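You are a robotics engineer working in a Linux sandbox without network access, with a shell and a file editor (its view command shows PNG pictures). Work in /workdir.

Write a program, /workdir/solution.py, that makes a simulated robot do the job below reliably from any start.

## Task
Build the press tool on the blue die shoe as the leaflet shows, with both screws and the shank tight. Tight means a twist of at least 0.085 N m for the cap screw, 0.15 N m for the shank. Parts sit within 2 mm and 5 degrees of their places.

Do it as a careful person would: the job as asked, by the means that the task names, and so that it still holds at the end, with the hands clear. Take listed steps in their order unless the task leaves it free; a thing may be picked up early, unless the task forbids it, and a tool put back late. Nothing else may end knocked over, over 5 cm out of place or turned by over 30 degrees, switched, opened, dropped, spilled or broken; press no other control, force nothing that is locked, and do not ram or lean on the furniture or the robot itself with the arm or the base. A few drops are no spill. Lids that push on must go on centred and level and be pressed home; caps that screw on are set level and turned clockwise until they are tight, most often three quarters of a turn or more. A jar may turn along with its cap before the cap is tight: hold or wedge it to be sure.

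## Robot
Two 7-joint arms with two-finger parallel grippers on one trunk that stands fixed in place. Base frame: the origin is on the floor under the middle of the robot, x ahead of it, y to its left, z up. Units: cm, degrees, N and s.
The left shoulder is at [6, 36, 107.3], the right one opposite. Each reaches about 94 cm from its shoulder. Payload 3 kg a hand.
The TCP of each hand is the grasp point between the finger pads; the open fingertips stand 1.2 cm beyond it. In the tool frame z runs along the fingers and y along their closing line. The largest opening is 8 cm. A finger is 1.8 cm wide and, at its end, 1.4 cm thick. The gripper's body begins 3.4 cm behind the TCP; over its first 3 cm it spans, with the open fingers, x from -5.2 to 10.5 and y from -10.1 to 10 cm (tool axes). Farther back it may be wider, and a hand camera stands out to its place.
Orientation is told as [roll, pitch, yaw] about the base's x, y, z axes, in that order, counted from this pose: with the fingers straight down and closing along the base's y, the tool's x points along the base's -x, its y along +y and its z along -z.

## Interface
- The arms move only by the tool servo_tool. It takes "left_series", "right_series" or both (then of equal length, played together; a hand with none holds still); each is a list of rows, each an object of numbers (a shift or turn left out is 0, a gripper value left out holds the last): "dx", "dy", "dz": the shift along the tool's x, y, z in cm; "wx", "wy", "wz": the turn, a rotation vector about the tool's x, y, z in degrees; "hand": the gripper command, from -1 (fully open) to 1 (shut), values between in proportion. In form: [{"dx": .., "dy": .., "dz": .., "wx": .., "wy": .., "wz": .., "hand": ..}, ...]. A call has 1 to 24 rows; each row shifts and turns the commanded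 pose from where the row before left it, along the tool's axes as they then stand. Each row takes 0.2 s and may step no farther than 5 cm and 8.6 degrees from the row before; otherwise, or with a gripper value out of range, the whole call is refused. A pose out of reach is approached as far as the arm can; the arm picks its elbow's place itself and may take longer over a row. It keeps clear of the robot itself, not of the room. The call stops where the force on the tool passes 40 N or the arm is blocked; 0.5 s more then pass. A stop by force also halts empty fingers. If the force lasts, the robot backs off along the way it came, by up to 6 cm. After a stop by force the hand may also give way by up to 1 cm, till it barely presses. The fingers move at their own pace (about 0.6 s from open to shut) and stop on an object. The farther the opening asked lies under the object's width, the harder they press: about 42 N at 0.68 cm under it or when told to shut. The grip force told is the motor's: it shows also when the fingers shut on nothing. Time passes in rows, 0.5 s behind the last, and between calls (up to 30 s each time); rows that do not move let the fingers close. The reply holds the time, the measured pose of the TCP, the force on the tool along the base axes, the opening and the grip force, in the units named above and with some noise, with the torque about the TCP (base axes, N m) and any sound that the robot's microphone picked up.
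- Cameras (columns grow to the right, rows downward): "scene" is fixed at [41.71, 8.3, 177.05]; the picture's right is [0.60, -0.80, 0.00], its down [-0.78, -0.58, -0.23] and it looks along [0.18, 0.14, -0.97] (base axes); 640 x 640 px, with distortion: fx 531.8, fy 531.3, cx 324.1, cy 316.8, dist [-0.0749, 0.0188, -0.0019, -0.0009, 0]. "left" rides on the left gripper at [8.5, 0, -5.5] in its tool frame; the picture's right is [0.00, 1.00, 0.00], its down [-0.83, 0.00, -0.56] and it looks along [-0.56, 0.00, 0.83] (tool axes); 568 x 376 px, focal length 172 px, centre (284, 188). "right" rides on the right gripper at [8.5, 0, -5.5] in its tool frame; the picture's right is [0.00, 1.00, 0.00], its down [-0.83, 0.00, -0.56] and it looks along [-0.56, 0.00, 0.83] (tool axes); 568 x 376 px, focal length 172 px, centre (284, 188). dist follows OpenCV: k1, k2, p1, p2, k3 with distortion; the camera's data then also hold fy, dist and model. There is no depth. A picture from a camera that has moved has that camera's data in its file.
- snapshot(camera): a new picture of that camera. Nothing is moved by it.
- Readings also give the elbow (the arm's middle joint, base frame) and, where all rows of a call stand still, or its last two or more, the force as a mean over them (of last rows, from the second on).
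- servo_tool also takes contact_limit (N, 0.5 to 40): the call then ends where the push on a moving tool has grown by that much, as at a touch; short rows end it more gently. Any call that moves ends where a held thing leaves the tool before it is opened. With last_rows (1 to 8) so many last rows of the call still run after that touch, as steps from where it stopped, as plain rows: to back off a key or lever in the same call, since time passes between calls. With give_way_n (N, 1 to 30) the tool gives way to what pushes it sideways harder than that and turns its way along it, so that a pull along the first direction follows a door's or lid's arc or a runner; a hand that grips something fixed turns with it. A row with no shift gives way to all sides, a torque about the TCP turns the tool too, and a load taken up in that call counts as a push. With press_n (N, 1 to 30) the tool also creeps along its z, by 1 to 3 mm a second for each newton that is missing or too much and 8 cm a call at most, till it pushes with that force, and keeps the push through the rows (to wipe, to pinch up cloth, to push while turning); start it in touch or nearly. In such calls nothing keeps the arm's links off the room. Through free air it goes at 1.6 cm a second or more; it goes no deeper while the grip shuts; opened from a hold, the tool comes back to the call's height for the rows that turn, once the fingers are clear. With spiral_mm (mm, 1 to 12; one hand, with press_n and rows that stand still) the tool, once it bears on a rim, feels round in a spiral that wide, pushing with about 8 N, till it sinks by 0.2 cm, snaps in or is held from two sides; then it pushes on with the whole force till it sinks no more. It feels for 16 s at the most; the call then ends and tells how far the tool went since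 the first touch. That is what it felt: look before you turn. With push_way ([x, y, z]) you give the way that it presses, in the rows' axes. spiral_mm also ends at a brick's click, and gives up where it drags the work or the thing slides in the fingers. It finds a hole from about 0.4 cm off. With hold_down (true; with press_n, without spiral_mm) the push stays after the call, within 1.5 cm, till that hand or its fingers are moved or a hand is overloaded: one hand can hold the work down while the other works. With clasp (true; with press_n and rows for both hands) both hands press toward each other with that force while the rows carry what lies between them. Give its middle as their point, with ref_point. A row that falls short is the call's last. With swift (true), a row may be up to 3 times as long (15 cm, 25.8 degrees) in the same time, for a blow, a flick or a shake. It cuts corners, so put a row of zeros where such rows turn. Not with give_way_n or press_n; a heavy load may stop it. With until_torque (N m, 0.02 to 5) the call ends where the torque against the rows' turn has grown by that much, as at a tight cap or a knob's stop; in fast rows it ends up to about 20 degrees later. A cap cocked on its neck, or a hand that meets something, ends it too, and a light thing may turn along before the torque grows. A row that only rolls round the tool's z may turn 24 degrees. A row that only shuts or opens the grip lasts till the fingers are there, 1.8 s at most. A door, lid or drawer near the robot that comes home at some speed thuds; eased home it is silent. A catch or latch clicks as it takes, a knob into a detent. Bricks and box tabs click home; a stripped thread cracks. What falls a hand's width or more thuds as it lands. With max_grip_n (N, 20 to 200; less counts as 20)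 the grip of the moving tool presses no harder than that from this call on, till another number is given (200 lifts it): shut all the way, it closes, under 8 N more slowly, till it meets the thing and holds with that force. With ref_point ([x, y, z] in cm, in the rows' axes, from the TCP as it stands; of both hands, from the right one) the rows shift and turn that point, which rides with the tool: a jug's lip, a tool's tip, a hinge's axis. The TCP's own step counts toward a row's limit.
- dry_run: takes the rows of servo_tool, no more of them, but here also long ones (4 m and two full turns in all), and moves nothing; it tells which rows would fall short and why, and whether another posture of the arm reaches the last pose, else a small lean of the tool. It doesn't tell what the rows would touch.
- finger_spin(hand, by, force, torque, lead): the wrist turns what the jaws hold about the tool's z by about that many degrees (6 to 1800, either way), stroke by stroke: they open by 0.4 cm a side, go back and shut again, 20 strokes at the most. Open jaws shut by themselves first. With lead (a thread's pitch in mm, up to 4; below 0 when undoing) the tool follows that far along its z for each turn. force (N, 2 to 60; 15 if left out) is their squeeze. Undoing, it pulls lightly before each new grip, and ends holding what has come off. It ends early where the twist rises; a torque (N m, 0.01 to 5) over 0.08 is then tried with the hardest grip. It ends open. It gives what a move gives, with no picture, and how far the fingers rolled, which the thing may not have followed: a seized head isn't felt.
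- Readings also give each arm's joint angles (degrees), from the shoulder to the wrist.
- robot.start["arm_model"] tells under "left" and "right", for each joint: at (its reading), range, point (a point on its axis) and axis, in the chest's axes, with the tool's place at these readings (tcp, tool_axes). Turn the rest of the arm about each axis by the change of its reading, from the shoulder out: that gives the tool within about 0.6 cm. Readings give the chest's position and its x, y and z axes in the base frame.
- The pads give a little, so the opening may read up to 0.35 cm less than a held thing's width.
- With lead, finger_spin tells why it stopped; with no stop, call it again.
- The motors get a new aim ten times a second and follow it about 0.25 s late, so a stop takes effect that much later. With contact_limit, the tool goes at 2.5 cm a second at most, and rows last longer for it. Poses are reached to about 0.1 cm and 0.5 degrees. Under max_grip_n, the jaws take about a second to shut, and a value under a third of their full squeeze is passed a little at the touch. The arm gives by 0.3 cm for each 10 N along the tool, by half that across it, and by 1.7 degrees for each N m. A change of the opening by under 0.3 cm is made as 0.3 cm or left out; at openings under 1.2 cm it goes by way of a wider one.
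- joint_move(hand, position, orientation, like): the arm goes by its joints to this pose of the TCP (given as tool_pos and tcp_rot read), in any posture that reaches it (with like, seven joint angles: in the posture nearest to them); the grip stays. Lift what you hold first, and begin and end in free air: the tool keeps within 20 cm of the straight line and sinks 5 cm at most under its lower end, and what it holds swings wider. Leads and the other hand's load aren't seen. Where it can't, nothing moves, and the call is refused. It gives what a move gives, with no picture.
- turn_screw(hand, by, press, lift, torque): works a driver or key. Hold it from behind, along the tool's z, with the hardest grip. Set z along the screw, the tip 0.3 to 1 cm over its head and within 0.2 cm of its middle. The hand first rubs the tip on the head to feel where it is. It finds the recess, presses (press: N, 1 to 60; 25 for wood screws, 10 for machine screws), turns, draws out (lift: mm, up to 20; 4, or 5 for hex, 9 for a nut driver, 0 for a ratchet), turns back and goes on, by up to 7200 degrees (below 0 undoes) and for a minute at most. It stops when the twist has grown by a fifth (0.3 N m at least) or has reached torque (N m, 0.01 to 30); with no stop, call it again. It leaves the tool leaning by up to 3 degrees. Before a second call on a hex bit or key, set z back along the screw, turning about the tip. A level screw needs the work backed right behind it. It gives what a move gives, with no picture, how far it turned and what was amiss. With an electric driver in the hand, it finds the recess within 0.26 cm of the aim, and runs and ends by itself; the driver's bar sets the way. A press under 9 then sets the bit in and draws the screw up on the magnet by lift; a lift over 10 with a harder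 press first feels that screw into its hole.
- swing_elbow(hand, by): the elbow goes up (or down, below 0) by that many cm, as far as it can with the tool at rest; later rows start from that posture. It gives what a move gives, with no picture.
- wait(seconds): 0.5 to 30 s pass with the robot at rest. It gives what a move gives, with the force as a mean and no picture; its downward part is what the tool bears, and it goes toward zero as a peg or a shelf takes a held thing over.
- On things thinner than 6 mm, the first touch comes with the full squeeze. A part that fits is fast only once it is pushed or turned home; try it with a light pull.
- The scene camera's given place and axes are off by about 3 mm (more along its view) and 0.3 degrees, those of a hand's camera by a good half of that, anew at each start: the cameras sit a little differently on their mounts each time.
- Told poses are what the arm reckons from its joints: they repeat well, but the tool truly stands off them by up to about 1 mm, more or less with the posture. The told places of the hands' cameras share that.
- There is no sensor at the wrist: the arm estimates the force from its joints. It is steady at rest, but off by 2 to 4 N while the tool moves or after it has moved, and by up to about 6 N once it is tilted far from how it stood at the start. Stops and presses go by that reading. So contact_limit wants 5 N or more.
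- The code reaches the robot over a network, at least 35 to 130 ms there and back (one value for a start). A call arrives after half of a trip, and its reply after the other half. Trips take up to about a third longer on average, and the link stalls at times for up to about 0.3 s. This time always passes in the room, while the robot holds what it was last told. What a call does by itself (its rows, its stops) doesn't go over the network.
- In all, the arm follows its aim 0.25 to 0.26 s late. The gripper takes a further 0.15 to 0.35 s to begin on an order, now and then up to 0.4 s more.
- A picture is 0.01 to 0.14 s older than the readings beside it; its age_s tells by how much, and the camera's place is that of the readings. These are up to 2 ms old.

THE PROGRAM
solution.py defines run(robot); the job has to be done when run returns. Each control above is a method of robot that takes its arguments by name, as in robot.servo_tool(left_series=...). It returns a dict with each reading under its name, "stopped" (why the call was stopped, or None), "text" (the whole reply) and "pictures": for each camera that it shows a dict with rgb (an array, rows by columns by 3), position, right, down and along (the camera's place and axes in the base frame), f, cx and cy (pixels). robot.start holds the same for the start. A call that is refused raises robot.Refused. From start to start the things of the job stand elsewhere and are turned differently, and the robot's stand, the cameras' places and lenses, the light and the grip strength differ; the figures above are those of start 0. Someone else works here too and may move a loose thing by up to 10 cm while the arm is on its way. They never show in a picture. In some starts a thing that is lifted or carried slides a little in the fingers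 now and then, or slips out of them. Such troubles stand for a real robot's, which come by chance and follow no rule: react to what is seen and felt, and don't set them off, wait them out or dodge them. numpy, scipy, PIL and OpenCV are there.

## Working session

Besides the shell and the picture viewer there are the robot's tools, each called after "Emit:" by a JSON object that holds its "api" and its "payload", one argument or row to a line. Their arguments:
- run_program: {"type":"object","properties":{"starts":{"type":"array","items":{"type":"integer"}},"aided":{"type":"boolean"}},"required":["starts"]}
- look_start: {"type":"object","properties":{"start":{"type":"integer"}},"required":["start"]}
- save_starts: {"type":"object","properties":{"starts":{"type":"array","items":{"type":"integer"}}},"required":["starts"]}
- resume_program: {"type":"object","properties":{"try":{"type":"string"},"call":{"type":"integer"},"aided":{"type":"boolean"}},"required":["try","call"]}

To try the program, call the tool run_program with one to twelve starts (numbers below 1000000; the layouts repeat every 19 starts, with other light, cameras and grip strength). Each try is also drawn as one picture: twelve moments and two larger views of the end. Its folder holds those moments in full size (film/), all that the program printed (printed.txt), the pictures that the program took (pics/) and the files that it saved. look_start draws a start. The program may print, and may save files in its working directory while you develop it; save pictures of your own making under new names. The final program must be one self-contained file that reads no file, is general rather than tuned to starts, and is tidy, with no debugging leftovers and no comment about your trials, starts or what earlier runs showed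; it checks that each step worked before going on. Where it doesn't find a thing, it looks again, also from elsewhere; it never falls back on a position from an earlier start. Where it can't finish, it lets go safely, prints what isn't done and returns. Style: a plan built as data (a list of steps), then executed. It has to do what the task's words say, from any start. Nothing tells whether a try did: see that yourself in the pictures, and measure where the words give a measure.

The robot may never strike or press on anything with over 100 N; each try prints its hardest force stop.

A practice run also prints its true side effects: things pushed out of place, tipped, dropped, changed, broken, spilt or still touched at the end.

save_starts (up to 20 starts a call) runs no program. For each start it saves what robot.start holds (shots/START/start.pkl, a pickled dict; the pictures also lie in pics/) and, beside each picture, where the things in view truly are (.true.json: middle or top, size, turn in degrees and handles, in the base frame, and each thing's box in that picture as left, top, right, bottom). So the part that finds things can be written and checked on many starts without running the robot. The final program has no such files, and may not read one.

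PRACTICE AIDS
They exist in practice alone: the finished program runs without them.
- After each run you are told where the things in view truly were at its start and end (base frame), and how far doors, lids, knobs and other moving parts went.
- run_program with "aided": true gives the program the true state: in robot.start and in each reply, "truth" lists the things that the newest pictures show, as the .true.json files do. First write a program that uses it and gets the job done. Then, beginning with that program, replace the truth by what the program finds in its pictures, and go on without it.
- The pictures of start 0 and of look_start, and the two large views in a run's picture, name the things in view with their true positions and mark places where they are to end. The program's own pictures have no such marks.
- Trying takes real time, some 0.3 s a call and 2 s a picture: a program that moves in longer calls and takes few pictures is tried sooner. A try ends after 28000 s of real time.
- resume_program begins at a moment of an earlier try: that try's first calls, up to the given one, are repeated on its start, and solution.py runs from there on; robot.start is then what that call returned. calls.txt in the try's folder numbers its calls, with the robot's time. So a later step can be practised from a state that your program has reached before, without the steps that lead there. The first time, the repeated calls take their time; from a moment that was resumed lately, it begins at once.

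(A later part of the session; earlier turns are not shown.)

```bash
cd /workdir && ls && ls src dev runs && cat src/a_head.py src/b_parts.py
```

```text
__pycache__
dev
pics
runs
shots
solution.py
src
start0
dev:
base0.py
build.sh
edge.py
exp1.py
geo.py
mont.py
sol.py
wrap.py

runs:
002_start0
004_start0
005_start1
005_start13
005_start14
005_start17
005_start2
005_start8
006_start0

src:
a_head.py
b_parts.py
c_vision.py
d_arm.py
e_bench.py
"""Builds the press tool on the blue die shoe. Lengths are in cm, angles in degrees."""
from dataclasses import dataclass, field, replace

import cv2
import numpy as np
from scipy.optimize import least_squares
from scipy.spatial.transform import Rotation

UP = np.array([0.0, 0.0, 1.0])
FINGERS_DOWN = np.diag([-1.0, 1.0, -1.0])
TABLE = 74.0


class Trouble(Exception):
    """A step did not go as it should."""


def unit(v):
    v = np.asarray(v, float)
    return v / np.maximum(np.linalg.norm(v, axis=-1, keepdims=True), 1e-9)


def wrap(angle, period=360.0):
    return (angle + period / 2) % period - period / 2


def turn(vector):
    return cv2.Rodrigues(np.radians(np.asarray(vector, float)))[0]


def turn_of(matrix):
    return Rotation.from_matrix(matrix).as_rotvec(degrees=True)


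def heading(yaw):
    return np.array([np.cos(np.radians(yaw)), np.sin(np.radians(yaw)), 0.0])


def bearing(v):
    return float(np.degrees(np.arctan2(v[1], v[0])))


def tool_axes(yaw, lean=0.0):
    """Fingers down, turned by yaw; a lean over 0 tips the hand toward its camera's side."""
    return turn([0, 0, yaw]) @ turn([0, -lean, 0]) @ FINGERS_DOWN


# ------------------------------------------------------------------------------------- the parts

@dataclass(frozen=True)
class Kind:
    """A shape with its origin in the middle of its foot: a box, or a stack of cylinders."""
    name: str
    colour: str
    height: float
    box: tuple = ()      # length, width
    drums: tuple = ()    # (from z, to z, radius) each
    rings: tuple = ()    # (x, radius) of each circle that shows on the top face
    grip: float = 0.0    # height of the TCP over the foot when it is carried

    @property
    def width(self):
        return self.box[1] if self.box else 2 * self.drums[-1][2]


def pairs(*rings):
    return tuple((side * x, radius) for x, radius in rings for side in (-1, 1))


PILLAR_X, PUNCH_X, SCREW_X = 6.2, 1.5, 3.7
SHOE = Kind("die shoe", "blue", 2.4, box=(17, 8), rings=pairs((PILLAR_X, 0.7), (PUNCH_X, 1.01)))
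BLOCK = Kind("tool block", "white", 2.6, box=(19, 9))
STAND = Kind("driver stand", "white", 4.0, box=(6, 6))
DRIVER = Kind("hex driver", "orange", 13.3, drums=((0, 7, 0.3), (7, 13.3, 1.5)))
PILLAR = Kind("guide pillar", "grey", 9.0, drums=((0, 9, 0.7),), rings=((0, 0.55),), grip=7.4)
BUSH = Kind("die bush", "brass", 2.2, drums=((0, 2.2, 1.0),), rings=((0, 0.36),), grip=2.5)
SPRING = Kind("die spring", "red", 3.0, drums=((0, 3, 1.13),), rings=((0, 0.8),), grip=2.5)
PUNCH = Kind("punch", "grey", 5.5, drums=((0, 4.7, 0.3), (4.7, 5.5, 0.6)), grip=5.8)
SCREW = Kind("cap screw", "grey", 3.1, drums=((0, 2.5, 0.3), (2.5, 3.1, 0.5)), rings=((0, 0.28),), grip=3.3)
SHANK = Kind("shank", "grey", 3.9, drums=((0, 0.9, 0.5), (0.9, 3.9, 1.25)), rings=((0, 1.1),), grip=3.2)
STRIPPER = Kind("stripper plate", "grey", 0.8, box=(15.2, 4), grip=0.8,
                rings=pairs((PILLAR_X, 0.78), (PUNCH_X, 0.38)))
PUNCH_PLATE = Kind("punch plate", "grey", 1.2, box=(15.2, 4), grip=0.9,
                   rings=pairs((PILLAR_X, 0.78), (PUNCH_X, 0.38), (SCREW_X, 0.34)))
BRIDGE = Kind("clamp bridge", "yellow", 1.8, box=(9.6, 3.6), grip=1.7,
              rings=pairs((SCREW_X, 0.36)) + ((0, 0.53),))
BLOCK_PLACES = [(PILLAR, (-7.5, 2.4, 0.8)), (PILLAR, (-7.5, -2.4, 0.8)),
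                (PUNCH, (-3, 2.4, 0.6)), (PUNCH, (-3, -2.4, 0.6)),
                (SCREW, (1, 2.4, 1.2)), (SCREW, (1, -2.4, 1.2)), (SHANK, (6, 0, 1.7))]


@dataclass(eq=False)
class Pose:
    pos: np.ndarray
    axes: np.ndarray = field(default_factory=lambda: np.eye(3))

    def __matmul__(self, other):
        return Pose(self.out(other.pos), self.axes @ other.axes)

    def inverse(self):
        return Pose(-self.pos @ self.axes, self.axes.T)

    def out(self, points):
        return np.asarray(points, float) @ self.axes.T + self.pos

    def into(self, points):
        return (np.asarray(points, float) - self.pos) @ self.axes

    def shifted(self, by):
        return Pose(self.pos + by, self.axes)

    @property
    def yaw(self):
        return bearing(self.axes[:, 0])

    @property
    def tilt(self):
        return float(np.degrees(np.arccos(np.clip(self.axes[2, 2], -1, 1))))


def upright(x, y, z, yaw=0.0):
    return Pose(np.array([x, y, z], float), turn([0, 0, yaw]))


@dataclass(eq=False)
class Thing:
    kind: Kind
    pose: Pose
    built: bool = False


def arc(centre, radius, count, start=0.0, span=2 * np.pi):
    angle = start + span * (np.arange(count) + 0.5) / count
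    cos, sin = np.cos(angle), np.sin(angle)
    return np.asarray(centre) + radius * np.c_[cos, sin, 0 * cos], np.c_[-sin, cos, 0 * cos]


def line(a, b, count):
    a, b = np.asarray(a, float), np.asarray(b, float)
    return a + (b - a) * (np.arange(count)[:, None] + 0.5) / count, np.tile(unit(b - a), (count, 1))


def joined(pieces):
    return np.vstack([piece[0] for piece in pieces]), np.vstack([piece[1] for piece in pieces])


def outline(kind, eye):
    """Points and tangents of the edges that show from eye, all in the part's frame."""
    top = kind.height
    pieces = [arc((x, 0, top), radius, 12) for x, radius in kind.rings if eye[2] > top]
    if kind.box:
        corners = np.array([[-1, -1], [1, -1], [1, 1], [-1, 1]]) * kind.box / 2
        for a, b in zip(corners, np.roll(corners, -1, 0)):
            pieces.append(line((*a, top), (*b, top), int(10 + np.linalg.norm(b - a))))
        return joined(pieces)
    toward, far = np.arctan2(eye[1], eye[0]), max(np.hypot(*eye[:2]), 1e-6)
    for low, high, radius in kind.drums:
        half = np.arccos(min(radius / far, 1.0))
        if half > 0:
            for angle in (toward - half, toward + half):
                x, y = radius * np.cos(angle), radius * np.sin(angle)
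                pieces.append(line((x, y, low + 0.1), (x, y, high - 0.1), int(3 + 2.5 * (high - low))))
            pieces.append(arc((0, 0, low + 0.08), radius, 8, toward - half, 2 * half))
        if high == top:
            pieces.append(arc((0, 0, top - 0.08), radius, 14, toward + half, 2 * (np.pi - half)))
    points, tangents = joined(pieces)
    low, _, radius = kind.drums[-1]
    if eye[2] > low > 0:
        under_head = points + (eye - points) * ((low - points[:, 2:]) / np.maximum(eye[2] - points[:, 2:], 1e-3))
        shows = (points[:, 2] >= low) | (np.hypot(*under_head[:, :2].T) > radius + 0.1)
        points, tangents = points[shows], tangents[shows]
    return points, tangents


def skin(kind):
    """Points all over a part's top and sides, for keeping clear of it."""
    if kind.box:
        axes = [np.linspace(-size / 2, size / 2, int(size) + 2) for size in kind.box]
        return np.stack(np.meshgrid(*axes, [0, kind.height]), -1).reshape(-1, 3)
    return np.vstack([arc((0, 0, z), radius, 10)[0] for low, high, radius in kind.drums
                      for z in np.linspace(low, high, int(high - low) + 2)])
```

```bash
cd /workdir && cat src/c_vision.py
```

```text
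# ---------------------------------------------------------------------------------------- seeing

# Edges on the camera's side of a finger, as (y beyond the pad's face, z) pairs in the tool frame.
FINGER_FACE_X = 0.88
FINGER_EDGES = [((0.91, 0.7), (0.91, -0.45), 10), ((1.42, 0.7), (1.42, -0.45), 10),
                ((0.98, 0.91), (1.32, 0.91), 4), ((1.68, -0.84), (2.53, -2.04), 10),
                ((2.62, -2.5), (2.62, -3.1), 6), ((-0.2, -1.52), (0.1, -1.52), 3)]


def finger_boxes(opening):
    """The fingers as (lowest corner, highest corner) in the tool frame."""
    half = opening / 2
    boxes = [((-0.9, half, -0.7), (0.9, half + 1.45, 1.2)), ((-1.0, half + 0.8, -1.6), (1.0, half + 2.2, -0.7)),
             ((-1.1, half + 1.1, -3.5), (1.1, half + 2.65, -1.6))]
    return boxes + [((a[0], -b[1], a[2]), (b[0], -a[1], b[2])) for a, b in boxes]


def finger_outline(opening):
    return joined([line(*[(FINGER_FACE_X, side * (opening / 2 + y), z) for y, z in (a, b)], count)
                   for a, b, count in FINGER_EDGES for side in (-1, 1)])


def sample(image, pixels, how=cv2.INTER_LINEAR):
    flat = np.clip(pixels, -99, 9999).astype(np.float32).reshape(-1, pixels.shape[-2], 2)
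    return cv2.remap(image, flat, None, how).reshape(pixels.shape[:-1] + image.shape[2:])


class View:
    """A picture with its camera. A hand's picture also knows the tool's pose and opening."""

    def __init__(self, picture, camera_in_tool=None, mount=np.zeros(6), opening=0.0):
        self.rgb = np.asarray(picture["rgb"])[..., :3].astype(np.float32)
        u, _, v = np.linalg.svd(np.array([picture[k] for k in ("right", "down", "along")], float).T)
        self.told = Pose(np.array(picture["position"], float), u @ v)
        self.focal = np.array([picture["f"], picture.get("fy", picture["f"])], float)
        self.centre = np.array([picture["cx"], picture["cy"]], float) - 0.5
        self.dist = np.array(picture.get("dist", np.zeros(5)), float)
        self.hsv = cv2.cvtColor(cv2.GaussianBlur(self.rgb, (0, 0), 0.7) / 255, cv2.COLOR_RGB2HSV)
        self.free = np.zeros(self.rgb.shape[:2], np.uint8)
        self.free[3:-3, 3:-3] = 1
        self.opening = opening
        self.remount(mount)
        self.tool = camera_in_tool and self.told @ camera_in_tool.inverse()
        if self.tool:
            for low, high in finger_boxes(opening) + [((-2, -30, -9), (2, 30, -3.7))]:
                self.cover(self.tool.out(np.stack(np.meshgrid(*zip(low, high)), -1).reshape(-1, 3)))

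    def remount(self, mount):
        self.camera = self.told @ Pose(mount[:3], turn(mount[3:]))

    def cover(self, points):
        """Leaves what lies behind the hull of these points out of all measuring."""
        hull = cv2.convexHull(np.round(self.project(points)).astype(np.int32))
        cv2.fillConvexPoly(self.free, hull, 0)
        cv2.polylines(self.free, [hull], True, 0, 3)

    def project(self, points):
        q = self.camera.into(points)
        xy = q[..., :2] / np.maximum(q[..., 2:], 0.3)
        if self.dist.any():
            k1, k2, p1, p2, k3 = self.dist
            x, y = xy[..., 0], xy[..., 1]
            r = np.minimum(x * x + y * y, 2.0)
            gain = 1 + k1 * r + k2 * r ** 2 + k3 * r ** 3
            xy = np.stack([x * gain + 2 * p1 * x * y + p2 * (r + 2 * x * x),
                           y * gain + 2 * p2 * x * y + p1 * (r + 2 * y * y)], -1)
        return xy * self.focal + self.centre

    def at_height(self, pixels, z):
        flat = ((np.asarray(pixels, float) - self.centre) / self.focal).reshape(-1, 1, 2)
        flat = cv2.undistortPoints(flat, np.eye(3), self.dist).reshape(-1, 2)
        rays = np.c_[flat, np.ones(len(flat))] @ self.camera.axes.T
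        return self.camera.pos + rays * (z - self.camera.pos[2]) / np.minimum(rays[:, 2:], -1e-3)

    def scale(self, point):
        """Pixels to the cm at a point."""
        return self.focal[0] / max(self.camera.into(point)[2], 1.0)

    def shows(self, points):
        return sample(self.free, self.project(points), cv2.INTER_NEAREST) > 0

    def mask(self, colour):
        hue, sat, value = np.moveaxis(self.hsv, -1, 0)
        green = (hue > 105) & (hue < 185) & (sat > 0.22)
        light = np.median(value[green]) if green.any() else 0.3
        grey = ~green & (sat < 0.28) & ~((hue > 195) & (hue < 235) & (sat > 0.22))
        rules = {"green": lambda: green,
                 "grey": lambda: grey,
                 "white": lambda: grey & (value > 1.4 * light),
                 "blue": lambda: (hue > 190) & (hue < 240) & (sat > 0.16),
                 "yellow": lambda: (hue > 39) & (hue < 62) & (sat > 0.5),
                 "brass": lambda: (hue > 35) & (hue < 85) & (sat > 0.38),
                 "orange": lambda: (hue > 13) & (hue < 30) & (sat > 0.68),
                 "red": lambda: ((hue < 16) | (hue > 340)) & (sat > 0.38)}
        return (rules[colour]() & (self.free > 0)).astype(np.float32)

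    def share(self, colour, points):
        """The share of these points that has the colour, of those that show."""
        seen = points[self.shows(points)]
        return float(sample(self.mask(colour), self.project(seen)).mean()) if len(seen) else 0.0

    def normals(self, points, tangents):
        pixels = self.project(points)
        along = unit(self.project(points + 0.01 * tangents) - pixels)
        return pixels, along, along[:, ::-1] * [-1, 1]

    def edges(self, points, tangents, reach, masked=True):
        """For each model point the nearest strong edge across it: pixel, normal and weight."""
        pixels, along, across = self.normals(points, tangents)
        steps = np.arange(-reach - 1.5, reach + 1.51, 0.5)
        grid = pixels[:, None] + steps[None, :, None] * across[:, None]
        profile = sum(sample(self.rgb, grid + k * along[:, None], cv2.INTER_CUBIC) for k in (-1, 0, 1)) / 3
        slope = np.linalg.norm(profile[:, 3:] - profile[:, :-3], axis=2)
        steps = (steps[3:] + steps[:-3]) / 2
        peaks = (slope[:, 1:-1] >= slope[:, 2:]) & (slope[:, 1:-1] >= slope[:, :-2])
        best = 1 + np.argmax((slope * np.exp(-0.5 * (steps / reach) ** 2))[:, 1:-1] * peaks, 1)
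        a, b, c = (slope[np.arange(len(best)), best + k] for k in (-1, 0, 1))
        good = (b >= a) & (b >= c) & (b > 6) & (self.shows(points) | (not masked))
        offset = good * (steps[best] + 0.25 * (a - c) / np.minimum(a - 2 * b + c, -1e-3))
        return pixels + offset[:, None] * across, across, good * np.minimum(b / 25, 1)


def seen_outline(view, kind, pose):
    """The part's edges in the base frame, without those sunk into what it stands in."""
    points, tangents = outline(kind, pose.into(view.camera.pos))
    return pose.out(points), tangents @ pose.axes.T


def edge_score(view, points, tangents, shifts):
    """How well an outline lies on the picture's edges, for each of the shifts."""
    smooth = cv2.GaussianBlur(view.rgb, (0, 0), 0.8)
    pixels = view.project(points[None] + shifts[:, None])
    across = view.normals(points, tangents)[2].astype(np.float32)
    slope = sum(sample(cv2.Sobel(smooth, -1, 1 - k, k, scale=1 / 8), pixels) * across[None, :, k, None]
                for k in (0, 1))
    strength = np.linalg.norm(slope, axis=2)
    shows = sample(view.free, pixels, cv2.INTER_NEAREST)
    return np.where(shows, strength / (strength + 7), 0.25).mean(1)


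def search(view, kind, pose, spread, yaws=(0,), floor=0.0):
    """The level shift and turn that lay the part's outline best on the picture's edges."""
    steps = np.linspace(-spread, spread, 2 * int(np.clip(spread * view.scale(pose.pos) / 1.2, 2, 16)) + 1)
    shifts = np.stack(np.meshgrid(steps, steps, [0.0]), -1).reshape(-1, 3)
    found = []
    for yaw in yaws:
        trial = Pose(pose.pos, turn([0, 0, yaw]) @ pose.axes)
        points, tangents = seen_outline(view, kind, trial)
        above = points[:, 2] > floor
        score = edge_score(view, points[above], tangents[above], shifts)
        found.append((score.max(), trial.shifted(shifts[score.argmax()])))
    return max(found, key=lambda entry: entry[0])[1]


def refine(views, kind, pose, slack, start=None, floor=0.0, frame=None):
    """Fits a part's pose to the edges in the views; gives it with the share of edges that agree.

    slack tells how far it may be from pose: three shifts and three turns, along and about the
    axes of frame. Edges under the height floor are left out.
    """
    frame = frame or Pose(pose.out([0, 0, kind.height]))
    slack = np.asarray(slack, float)
    free = slack > 0
    inside = frame.inverse() @ pose

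    def posed(x):
        change = np.zeros(6)
        change[free] = x
        return frame @ Pose(change[:3], turn(change[3:])) @ inside

    def misses(x):
        trial = posed(x)
        return np.concatenate([((view.project(trial.out(points)) - pixels) * across).sum(1)
                               for view, points, pixels, across, _ in found])

    first = frame.inverse() @ (start or pose) @ inside.inverse()
    x = np.r_[first.pos, turn_of(first.axes)][free]
    for reach in (3.0, 2.0, 1.5):
        found = []
        for view in views:
            points, tangents = seen_outline(view, kind, posed(x))
            keep = view.shows(points) & (points[:, 2] > floor)
            if keep.sum() >= 6:
                found.append((view, posed(x).into(points[keep]), *view.edges(points[keep], tangents[keep], reach)))
        if not found:
            return pose, 0.0
        weight = np.concatenate([entry[-1] for entry in found])
        for _ in range(4):
            miss = misses(x)
            slopes = np.stack([(misses(x + step) - miss) / 1e-3 for step in 1e-3 * np.eye(len(x))], 1)
            trust = slopes.T * (weight / (1 + (miss / (reach / 4)) ** 2))
            prior = 1 / slack[free] ** 2
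            x = x - np.linalg.solve(trust @ slopes + np.diag(prior), trust @ miss + prior * x)
    return posed(x), float(np.mean((np.abs(misses(x)) < 1.0) & (weight > 0.3)))


class Chart:
    """A grid over the bench, on which pictures are laid as if seen from straight above."""

    def __init__(self, low=(36, -62), high=(112, 72), cell=0.33):
        self.cell = cell
        self.xy = np.stack(np.meshgrid(*[np.arange(a, b, cell) for a, b in zip(low, high)]), -1)

    def points(self, z):
        return np.dstack([self.xy, np.full(self.xy.shape[:2], z)])

    def paint(self, views, colour, z):
        """For each cell, in how many views it has the colour and in how many it shows."""
        pixels = [view.project(self.points(z)) for view in views]
        return (sum(sample(view.mask(colour), at) for view, at in zip(views, pixels)),
                sum(sample(view.free.astype(np.float32), at) for view, at in zip(views, pixels)))

    def matches(self, image, pattern, size, yaws, apart, most):
        """The best places and turns for pattern(x, y), a function that gives weights."""
        steps = np.arange(-int(size / self.cell), int(size / self.cell) + 1) * self.cell
        x, y = np.meshgrid(steps, steps)
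        scores = np.array([cv2.filter2D(image, -1, pattern(x * c + y * s, y * c - x * s).astype(np.float32),
                                        borderType=cv2.BORDER_CONSTANT) for c, s, _ in map(heading, yaws)])
        best = scores.max(0)
        for _ in range(most):
            cell = np.unravel_index(best.argmax(), best.shape)
            yield float(best[cell]), upright(*self.xy[cell], TABLE, yaws[scores[:, cell[0], cell[1]].argmax()])
            best[np.linalg.norm(self.xy - self.xy[cell], axis=-1) < apart] = -1


def find_boxes(views, kind, foot, chart, most=3):
    """Poses of level box-shaped parts of this kind with their foot at that height, best first."""
    def pattern(x, y):
        beyond = np.maximum(np.abs(x) - kind.box[0] / 2, np.abs(y) - kind.box[1] / 2)
        inner, rim = beyond < 0, (beyond > 0.3) & (beyond < 2)
        return inner / inner.sum() - rim / rim.sum()

    coloured, shown = chart.paint(views, kind.colour, foot + kind.height)
    found = []
    for match, pose in chart.matches(coloured / np.maximum(shown, 1), pattern, kind.box[0] / 2 + 4,
                                     np.arange(-180, 0, 5), kind.box[1], most):
        if match > 0.4:
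            pose = pose.shifted((foot - TABLE) * UP)
            body = pose.out(skin(kind))
            view = max(views, key=lambda v: v.shows(body).mean() ** 3 / np.linalg.norm(v.camera.pos - pose.pos))
            pose = search(view, kind, pose, 1.3, np.arange(-6, 7, 1.5))
            pose, support = refine([view], kind, pose, (1, 1, 0.1, 0, 0, 5))
            if support > 0.5:
                found.append((match + support, pose))
    return [pose for _, pose in sorted(found, key=lambda entry: -entry[0])]


def find_blobs(views, kind):
    """Where patches of a small part's colour and size put its foot on the bench, surest first."""
    low, high, radius = kind.drums[-1]
    votes = []
    for view in views:
        mask = cv2.morphologyEx(view.mask(kind.colour).astype(np.uint8), cv2.MORPH_CLOSE, np.ones((3, 3)))
        count, labels, stats, middles = cv2.connectedComponentsWithStats(mask)
        green = view.mask("green")
        for label in range(1, count):
            area = stats[label, cv2.CC_STAT_AREA]
            spot = view.at_height(middles[label], TABLE + 0.4 * low + 0.6 * high)[0]
            size = area * unit(view.camera.into(spot))[2] / view.scale(spot) ** 2 / (2 * radius * (high - low))
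            if area > 8 and 0.25 < size < 1.9 and 36 < spot[0] < 104 and abs(spot[1]) < 66:
                away = cv2.distanceTransform((labels != label).astype(np.uint8), cv2.DIST_L2, 3)
                on_bench = green[(away > 2) & (away < 3 + 0.8 * view.scale(spot))].mean()
                steepness = unit(view.camera.pos - spot)[2]
                votes.append((spot[:2], (on_bench + 0.02) * min(size, 1) * steepness ** 2))
    found = []
    while votes:
        lead = max(votes, key=lambda vote: vote[1])[0]
        spots, weights = zip(*[vote for vote in votes if np.linalg.norm(vote[0] - lead) < 1.8])
        votes = [vote for vote in votes if np.linalg.norm(vote[0] - lead) >= 1.8]
        found.append((sum(weights), upright(*np.average(spots, 0, weights), TABLE)))
    return [pose for weight, pose in sorted(found, key=lambda entry: -entry[0]) if weight > 0.15]


LEAFLET_WIDTH, LEAFLET_SLOPE = 42.0, np.array([0.0, 14.0, 26.6])


def find_leaflets(views, chart):
    """The middle of the lower edge of each leaflet; its y points to where the leaflet leans."""
    def pattern(x, y):
        sheet = (np.abs(x) < LEAFLET_WIDTH / 2) & (y > 0) & (y < 2)
        rim = (np.abs(x) < LEAFLET_WIDTH / 2 + 4) & (y > -2) & (y < 2) & ~sheet
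        return rim / rim.sum() - sheet / sheet.sum()

    green, shown = chart.paint(views, "green", TABLE)
    found = []
    for match, pose in chart.matches(np.minimum(green, 1), pattern, 26, np.arange(-135, -44, 2), 25, 4):
        beside = pose.out([(side * (LEAFLET_WIDTH / 2 + 3), y, 0) for side in (-1, 1) for y in (1, 2, 3)])
        sheet = pose.out([(x, 2, 0) for x in range(-18, 19, 3)])
        if match > 0.7 and max(view.share("green", beside) - view.share("green", sheet) for view in views) > 0.6:
            found.append(pose)
    return found


def leaflet_skin(pose):
    return pose.out([LEAFLET_SLOPE * up + [x, 0, 0] for up in np.linspace(0, 1, 16)
                     for x in np.linspace(-LEAFLET_WIDTH / 2, LEAFLET_WIDTH / 2, 22)])
```

```bash
cd /workdir && cat src/d_arm.py src/e_bench.py
```

```text
# ---------------------------------------------------------------------------------------- moving

# The hand without its fingers, as (lowest corner, highest corner) in the tool frame.
HAND_BOXES = [((-2.0, -10.2, -6), (2.0, 10.2, -3.4)), ((-3.2, -10.4, -10.5), (3.2, 10.4, -6)),
              ((-5.25, -1.7, -8.5), (-2.9, 1.7, -4.4)), ((7.0, -1.3, -8), (10.6, 1.3, -4.7)),
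              ((2, -0.6, -10), (7, 0.6, -7))]
WIDEST = 8.0


def hand_clearance(tool, opening, points, wrist):
    """How near the fingers, and the rest of the hand and wrist, come to the points and the bench."""
    local = tool.into(points)

    def gap(boxes):
        low, high = np.array(boxes).transpose(1, 0, 2)[:, :, None]
        return np.linalg.norm(np.maximum(np.maximum(low - local, local - high), 0), axis=2).min(initial=9.0)

    lowest = min(np.minimum(np.multiply(low, tool.axes[2]), np.multiply(high, tool.axes[2])).sum()
                 for low, high in HAND_BOXES)
    balls = [(tool.out([0, 0, -12]), 5.0), (tool.out([0, 0, -17]), 6.0), (wrist, 7.0)]
    return gap(finger_boxes(opening)), min(
        gap(HAND_BOXES), tool.pos[2] + lowest - TABLE,
        *[np.linalg.norm(points - middle, axis=1).min(initial=middle[2] - TABLE) - radius for middle, radius in balls])


class Hand:
    """One arm with its gripper and camera."""

    def __init__(self, robot, side):
        self.robot, self.side = robot, side
        self.sign = 1 if side == "left" else -1
        self.reply = robot.start
        model = robot.start["arm_model"][side]
        joints = np.array(model["point"], float)
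        self.shoulder = joints[1] + robot.start["chest position"]
        self.arm_length = np.linalg.norm(joints[3] - joints[1]) + np.linalg.norm(joints[4] - joints[3])
        to_tool, last_axis = np.array(model["tcp"]) - joints[5], np.array(model["axis"][6])
        self.wrist_back = abs(to_tool @ last_axis)
        self.wrist_aside = np.linalg.norm(np.cross(to_tool, last_axis))
        self.aim = self.pose
        self.camera_in_tool = self.pose.inverse() @ View(robot.start["pictures"][side]).told
        self.mount = np.zeros(6)

    def read(self, name):
        return np.array(self.reply[f"{self.side}_{name}"], float)

    @property
    def pose(self):
        turned = Rotation.from_euler("xyz", self.read("tcp_rot"), degrees=True).as_matrix()
        return Pose(self.read("tool_pos"), turned @ FINGERS_DOWN)

    @property
    def opening(self):
        return float(self.read("grip_width"))

    def wrist(self, tool):
        """Where the wrist is when it lies as near to the shoulder as it can."""
        toward = unit(tool.into(self.shoulder) * [1, 1, 0])
        return tool.out(self.wrist_aside * toward - self.wrist_back * UP)

    def spare_reach(self, tool):
        return self.arm_length - np.linalg.norm(self.wrist(tool) - self.shoulder)

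    def within_reach(self, tool, spare=0.8):
        """The pose, drawn level toward the shoulder as far as the arm needs it."""
        for _ in range(3):
            tool = tool.shifted(max(spare - self.spare_reach(tool), 0) * unit((self.shoulder - tool.pos) * [1, 1, 0]))
        return tool

    def easy_yaw(self, point):
        """The yaw at which the last joint is in the middle of its range."""
        return bearing(point - self.shoulder) - 55 * self.sign

    def yaw_of(self, tool):
        easy = self.easy_yaw(tool.pos)
        return easy + wrap(bearing(tool.axes[:, 1]) - 90 - easy)

    def way(self, start, end, step, swing=8.0):
        """Poses along a straight line, turning the way that the last joint allows."""
        yaws = self.yaw_of(start), self.yaw_of(end)
        first, last = turn([0, 0, -yaws[0]]) @ start.axes, turn([0, 0, -yaws[1]]) @ end.axes
        tip = turn_of(first.T @ last)
        count = int(np.ceil(max(np.linalg.norm(end.pos - start.pos) / step,
                                (abs(yaws[1] - yaws[0]) + np.linalg.norm(tip)) / swing, 1)))
        return [Pose(start.pos + t * (end.pos - start.pos),
                     turn([0, 0, yaws[0] + t * (yaws[1] - yaws[0])]) @ first @ turn(t * tip))
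                for t in np.arange(1, count + 1) / count]

    def follow(self, poses, opening=None, **options):
        """Plays the poses as rows; gives the reason of a stop, if any."""
        for begin in range(0, len(poses), 24):
            rows = []
            for pose in poses[begin:begin + 24]:
                change = self.aim.inverse() @ pose
                rows.append(dict(zip(("dx", "dy", "dz", "wx", "wy", "wz"),
                                     np.round([*change.pos, *turn_of(change.axes)], 5).tolist())))
                if opening is not None:
                    rows[-1]["hand"] = float(np.clip(1 - 2 * opening / WIDEST, -1, 1))
                self.aim = pose
            self.reply = self.robot.servo_tool(**{f"{self.side}_series": rows}, **options)
            strayed = np.linalg.norm(self.pose.pos - self.aim.pos) > 1.2
            if self.reply["stopped"] or strayed or "press_n" in options or "give_way_n" in options:
                self.aim = self.pose
                return self.reply["stopped"] or (strayed and "press_n" not in options and "it fell short") or None
        return None

    def move(self, *goals, step=4.0, opening=None, point=(0, 0, 0)):
        """Goes through free air, and learns by how much the arm misses its aim at that tool point."""
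        poses = [self.aim]
        for goal in goals:
            poses += [self.within_reach(pose, 0.2) for pose in self.way(poses[-1], goal, step)]
        poses[-1:] = self.way(poses[-2], poses[-1], 1.5, 4.0) + poses[-1:]
        stopped = self.follow(poses[1:], opening)
        if stopped:
            raise Trouble(f"the {self.side} arm was stopped on its way: {stopped}")
        axes = self.aim.axes @ turn(0.25 * turn_of(self.aim.axes.T @ self.pose.axes))
        self.aim = Pose(0.4 * self.aim.out(point) + 0.6 * self.pose.out(point) - axes @ point, axes)

    def feel(self, goal, limit, step=0.2):
        """Goes slowly toward the goal till the push has grown by limit; tells whether it touched."""
        return bool(self.follow(self.way(self.aim, goal, step), contact_limit=limit))

    def fingers(self, opening, **options):
        self.follow([self.aim] * 2, opening, **options)
        return self.opening

    def look(self):
        picture = self.robot.snapshot(camera=self.side)["pictures"][self.side]
        return View(picture, self.camera_in_tool, self.mount, self.opening)

    def calibrate(self, views, shoe):
        """Finds how the camera sits on the hand from the fingers and the shoe; gives the shoe's pose."""
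        def shoe_at(x):
            return Pose(shoe.pos + x[6:9], turn([0, 0, x[9]]) @ shoe.axes)

        def misses(x):
            parts = [0.4 * x / slack]
            for view, points, on_shoe, pixels, across, weight in found:
                view.remount(x[:6])
                seen = view.project(shoe_at(x).out(points) if on_shoe else points)
                parts.append(((seen - pixels) * across).sum(1) * weight)
            return np.concatenate(parts)

        slack = np.array([0.25] * 3 + [0.17] * 3 + [1, 1, 0.06, 2])
        x = np.zeros(10)
        for reach, with_shoe in ((6, False), (4, False), (2, False), (3, True), (2, True), (1.5, True)):
            found = []
            for view in views:
                view.remount(x[:6])
            if with_shoe and not x[6:].any():
                shoe = search(views[0], SHOE, shoe, 1.0, np.arange(-3, 3.1, 0.75))
            for view in views:
                points, tangents = finger_outline(view.opening)
                points, tangents = view.tool.out(points), tangents @ view.tool.axes.T
                found.append((view, points, False, *view.edges(points, tangents, reach, masked=False)))
                if with_shoe:
                    points, tangents = seen_outline(view, SHOE, shoe_at(x))
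                    found.append((view, shoe_at(x).into(points), True, *view.edges(points, tangents, reach)))
            x = least_squares(misses, x, loss="soft_l1", f_scale=0.25, max_nfev=10).x
            x[6:] *= with_shoe
        self.mount = x[:6]
        return shoe_at(x)


# ------------------------------------------------------------------------------ knowing the bench

PLATE_REST = TABLE + 1.4
HIGH = TABLE + 29.0


@dataclass(eq=False)
class Grasp:
    hand: Hand
    pick: Pose       # the tool as it takes the part
    place: Pose      # the tool with the part in its place
    opening: float
    cost: float


class Bench:
    """What stands where, and how the hands get about between it."""

    def __init__(self, robot):
        self.robot = robot
        self.hands = [Hand(robot, "left"), Hand(robot, "right")]
        self.chart = Chart()
        self.things = []
        self.leaflets = []
        self.shoe = None

    def loose(self, kind):
        return [thing for thing in self.things if thing.kind is kind and not thing.built]

    def built(self, kind):
        return [thing for thing in self.things if thing.kind is kind and thing.built]

    def obstacles(self, but=()):
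        return np.vstack([thing.pose.out(skin(thing.kind)) for thing in self.things if thing not in but]
                         + [leaflet_skin(pose) for pose in self.leaflets] + [np.zeros((0, 3))])

    def overview(self, aside=0.0):
        """Pictures of the whole bench from both hands and from the scene camera."""
        views = []
        for hand in sorted(self.hands, key=lambda h: h.aim.pos[2]):
            for x in (70, 54):
                self.travel(hand, Pose(np.array([x - aside, 2 + 24 * hand.sign + aside, HIGH]), tool_axes(0)),
                            opening=WIDEST)
                views.append(hand.look())
        return views, View(self.robot.snapshot(camera="scene")["pictures"]["scene"])

    def survey(self, aside=0.0):
        """Finds anew all that is not built in yet."""
        views, scene = self.overview(aside)
        self.leaflets = find_leaflets(views + [scene], self.chart) or self.leaflets
        if self.shoe is None:
            for pose in find_boxes(views, SHOE, TABLE, self.chart)[:1]:
                self.shoe = Thing(SHOE, pose, built=True)
                self.things.append(self.shoe)
        self.things = [thing for thing in self.things if thing.built]
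        for pose in find_boxes(views, BLOCK, TABLE, self.chart)[:1]:
            self.add_block(views, pose)
        self.add_plates(views)
        for kind in (BUSH, SPRING):
            poses = [pose for pose in find_blobs(views + [scene], kind) if not self.taken(pose.pos)]
            self.things += [Thing(kind, pose) for pose in poses[:2 - len(self.built(kind))]]
        for pose in find_blobs(views + [scene], DRIVER)[:1]:
            self.things += [Thing(DRIVER, pose), Thing(STAND, pose), Thing(STAND, pose @ upright(0, 0, 0, 45))]

    def taken(self, point):
        """Whether a known flat thing covers this place."""
        return any(thing.kind.box and (np.abs(thing.pose.into(point)[:2]) < np.divide(thing.kind.box, 2)).all()
                   for thing in self.things)

    def add_block(self, views, pose):
        def stocked(block):
            return [Thing(kind, block @ upright(*place)) for kind, place in BLOCK_PLACES]

        def evidence(thing):
            scores = []
            for view in near:
                points, tangents = seen_outline(view, thing.kind, thing.pose)
                above = points[:, 2] > TABLE + BLOCK.height
                scores.append(edge_score(view, points[above], tangents[above], nudges).max())
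            return np.mean(scores)

        near = sorted(views, key=lambda view: np.linalg.norm(view.camera.pos - pose.pos))[:2]
        nudges = np.array([(x, y, 0) for x in np.arange(-0.4, 0.5, 0.2) for y in np.arange(-0.4, 0.5, 0.2)])
        block = max((pose, pose @ upright(0, 0, 0, 180)), key=lambda p: sum(map(evidence, stocked(p))))
        self.things.append(Thing(BLOCK, block))
        for kind in (PILLAR, PUNCH, SCREW, SHANK):
            stock = sorted((thing for thing in stocked(block) if thing.kind is kind), key=evidence)
            self.things += stock[len(self.built(kind)):]

    def add_plates(self, views):
        def brightness(pose):
            points = pose.out([(x, y, 1.0) for x in (-5, -2.6, 0, 2.6, 5) for y in (-1, 1)])
            return np.median(np.concatenate([sample(view.hsv, view.project(points))[view.shows(points), 2]
                                             for view in views]))

        for kinds in ((BRIDGE,), (PUNCH_PLATE, STRIPPER)):
            kinds = [kind for kind in kinds if not self.built(kind)]
            if kinds:
                poses = [pose for pose in find_boxes(views, kinds[0], PLATE_REST, self.chart, 4)
                         if not self.taken(pose.pos)]
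                self.things += [Thing(*pair) for pair in zip(kinds, sorted(poses[:len(kinds)], key=brightness))]

    def travel(self, hand, goal, hang=1.2, load=None, **options):
        """Up, over all that is near the way, and down to the goal. The load hangs that far under the TCP."""
        start = hand.aim
        points = self.obstacles([load])
        route = np.linspace(start.pos, goal.pos, 12)[:, None, :2]
        away = np.linalg.norm(points[None, :, :2] - route, axis=2).min(0)
        reach = 5.5 + (load.kind.box[0] / 2 - 3 if load and load.kind.box else 0)
        dip = max(max(-(pose.axes @ corner)[2] for corner in ((10.6, 0, -4.7), (-5.25, 0, -4.4), (0, 0, -3.4)))
                  for pose in (start, goal))
        height = max(points[away < reach, 2].max(initial=TABLE) + hang + 1.5,
                     points[away < 12, 2].max(initial=TABLE) + dip + 1.5, start.pos[2], goal.pos[2])
        hand.move(*[Pose(np.r_[pose.pos[:2], height], pose.axes) for pose in (start, goal)], goal, **options)

    def make_room(self, hand):
        """Parks the other hand high up at its own side."""
        other = self.hands[hand.sign > 0]
        spot = np.array([58, self.shoe.pose.pos[1] + (46 if other.sign > 0 else -40), HIGH + 2])
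        if np.linalg.norm(other.aim.pos - spot) > 3:
            self.travel(other, Pose(spot, tool_axes(0)))

    def stance_cost(self, hand, tool, opening, points):
        """How awkward a tool pose is; infinite where it is out of reach or too near to something."""
        spare = min(hand.spare_reach(tool), hand.spare_reach(tool.shifted(8 * UP)))
        twist = abs(hand.yaw_of(tool) - hand.easy_yaw(tool.pos))
        if spare < 0.45 or twist > 135:
            return np.inf
        fingers, body = hand_clearance(tool, opening, points, hand.wrist(tool))
        if fingers < 0.08 or body < 0.4:
            return np.inf
        return 4 * max(1.5 - spare, 0) + (twist / 90) ** 2 + 12 * max(0.6 - fingers, 0) + 4 * max(1.6 - body, 0)

    def best_stance(self, hand, kind, pose, lean, opening, points):
        """The cheapest tool pose with that lean that holds a part at pose, with its cost."""
        points = points[np.linalg.norm(points - pose.pos, axis=1) < 30]
        stances = []
        for yaw in (pose.yaw, pose.yaw + 180) if kind.box else range(0, 360, 10):
            toward_camera = -0.35 * heading(yaw) if kind.box else 0
            tool = Pose(pose.pos + kind.grip * UP + toward_camera, tool_axes(yaw, lean))
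            stances.append((self.stance_cost(hand, tool, opening, points), tool))
        return min(stances, key=lambda stance: stance[0])

    def plan_grasp(self, thing, goal, hands=None):
        """The best way to take a part and bring it to goal without a new grip, or None."""
        kind, points = thing.kind, self.obstacles([thing])
        opening = kind.width + 1.5
        best = None
        for lean in (0, 8, -8, 14, -14, 20, -20, 27, -27, -34, -42):
            for hand in hands or self.hands:
                cost = abs(lean) / 4
                if best is None or cost < best.cost:
                    pick_cost, pick = self.best_stance(hand, kind, thing.pose, lean, opening, points)
                    if np.isfinite(pick_cost):
                        place_cost, place = self.best_stance(hand, kind, goal, lean, kind.width + 0.7, points)
                        cost += pick_cost + place_cost
                        if cost < (best.cost if best else np.inf):
                            best = Grasp(hand, pick, place, opening, cost)
        return best
```

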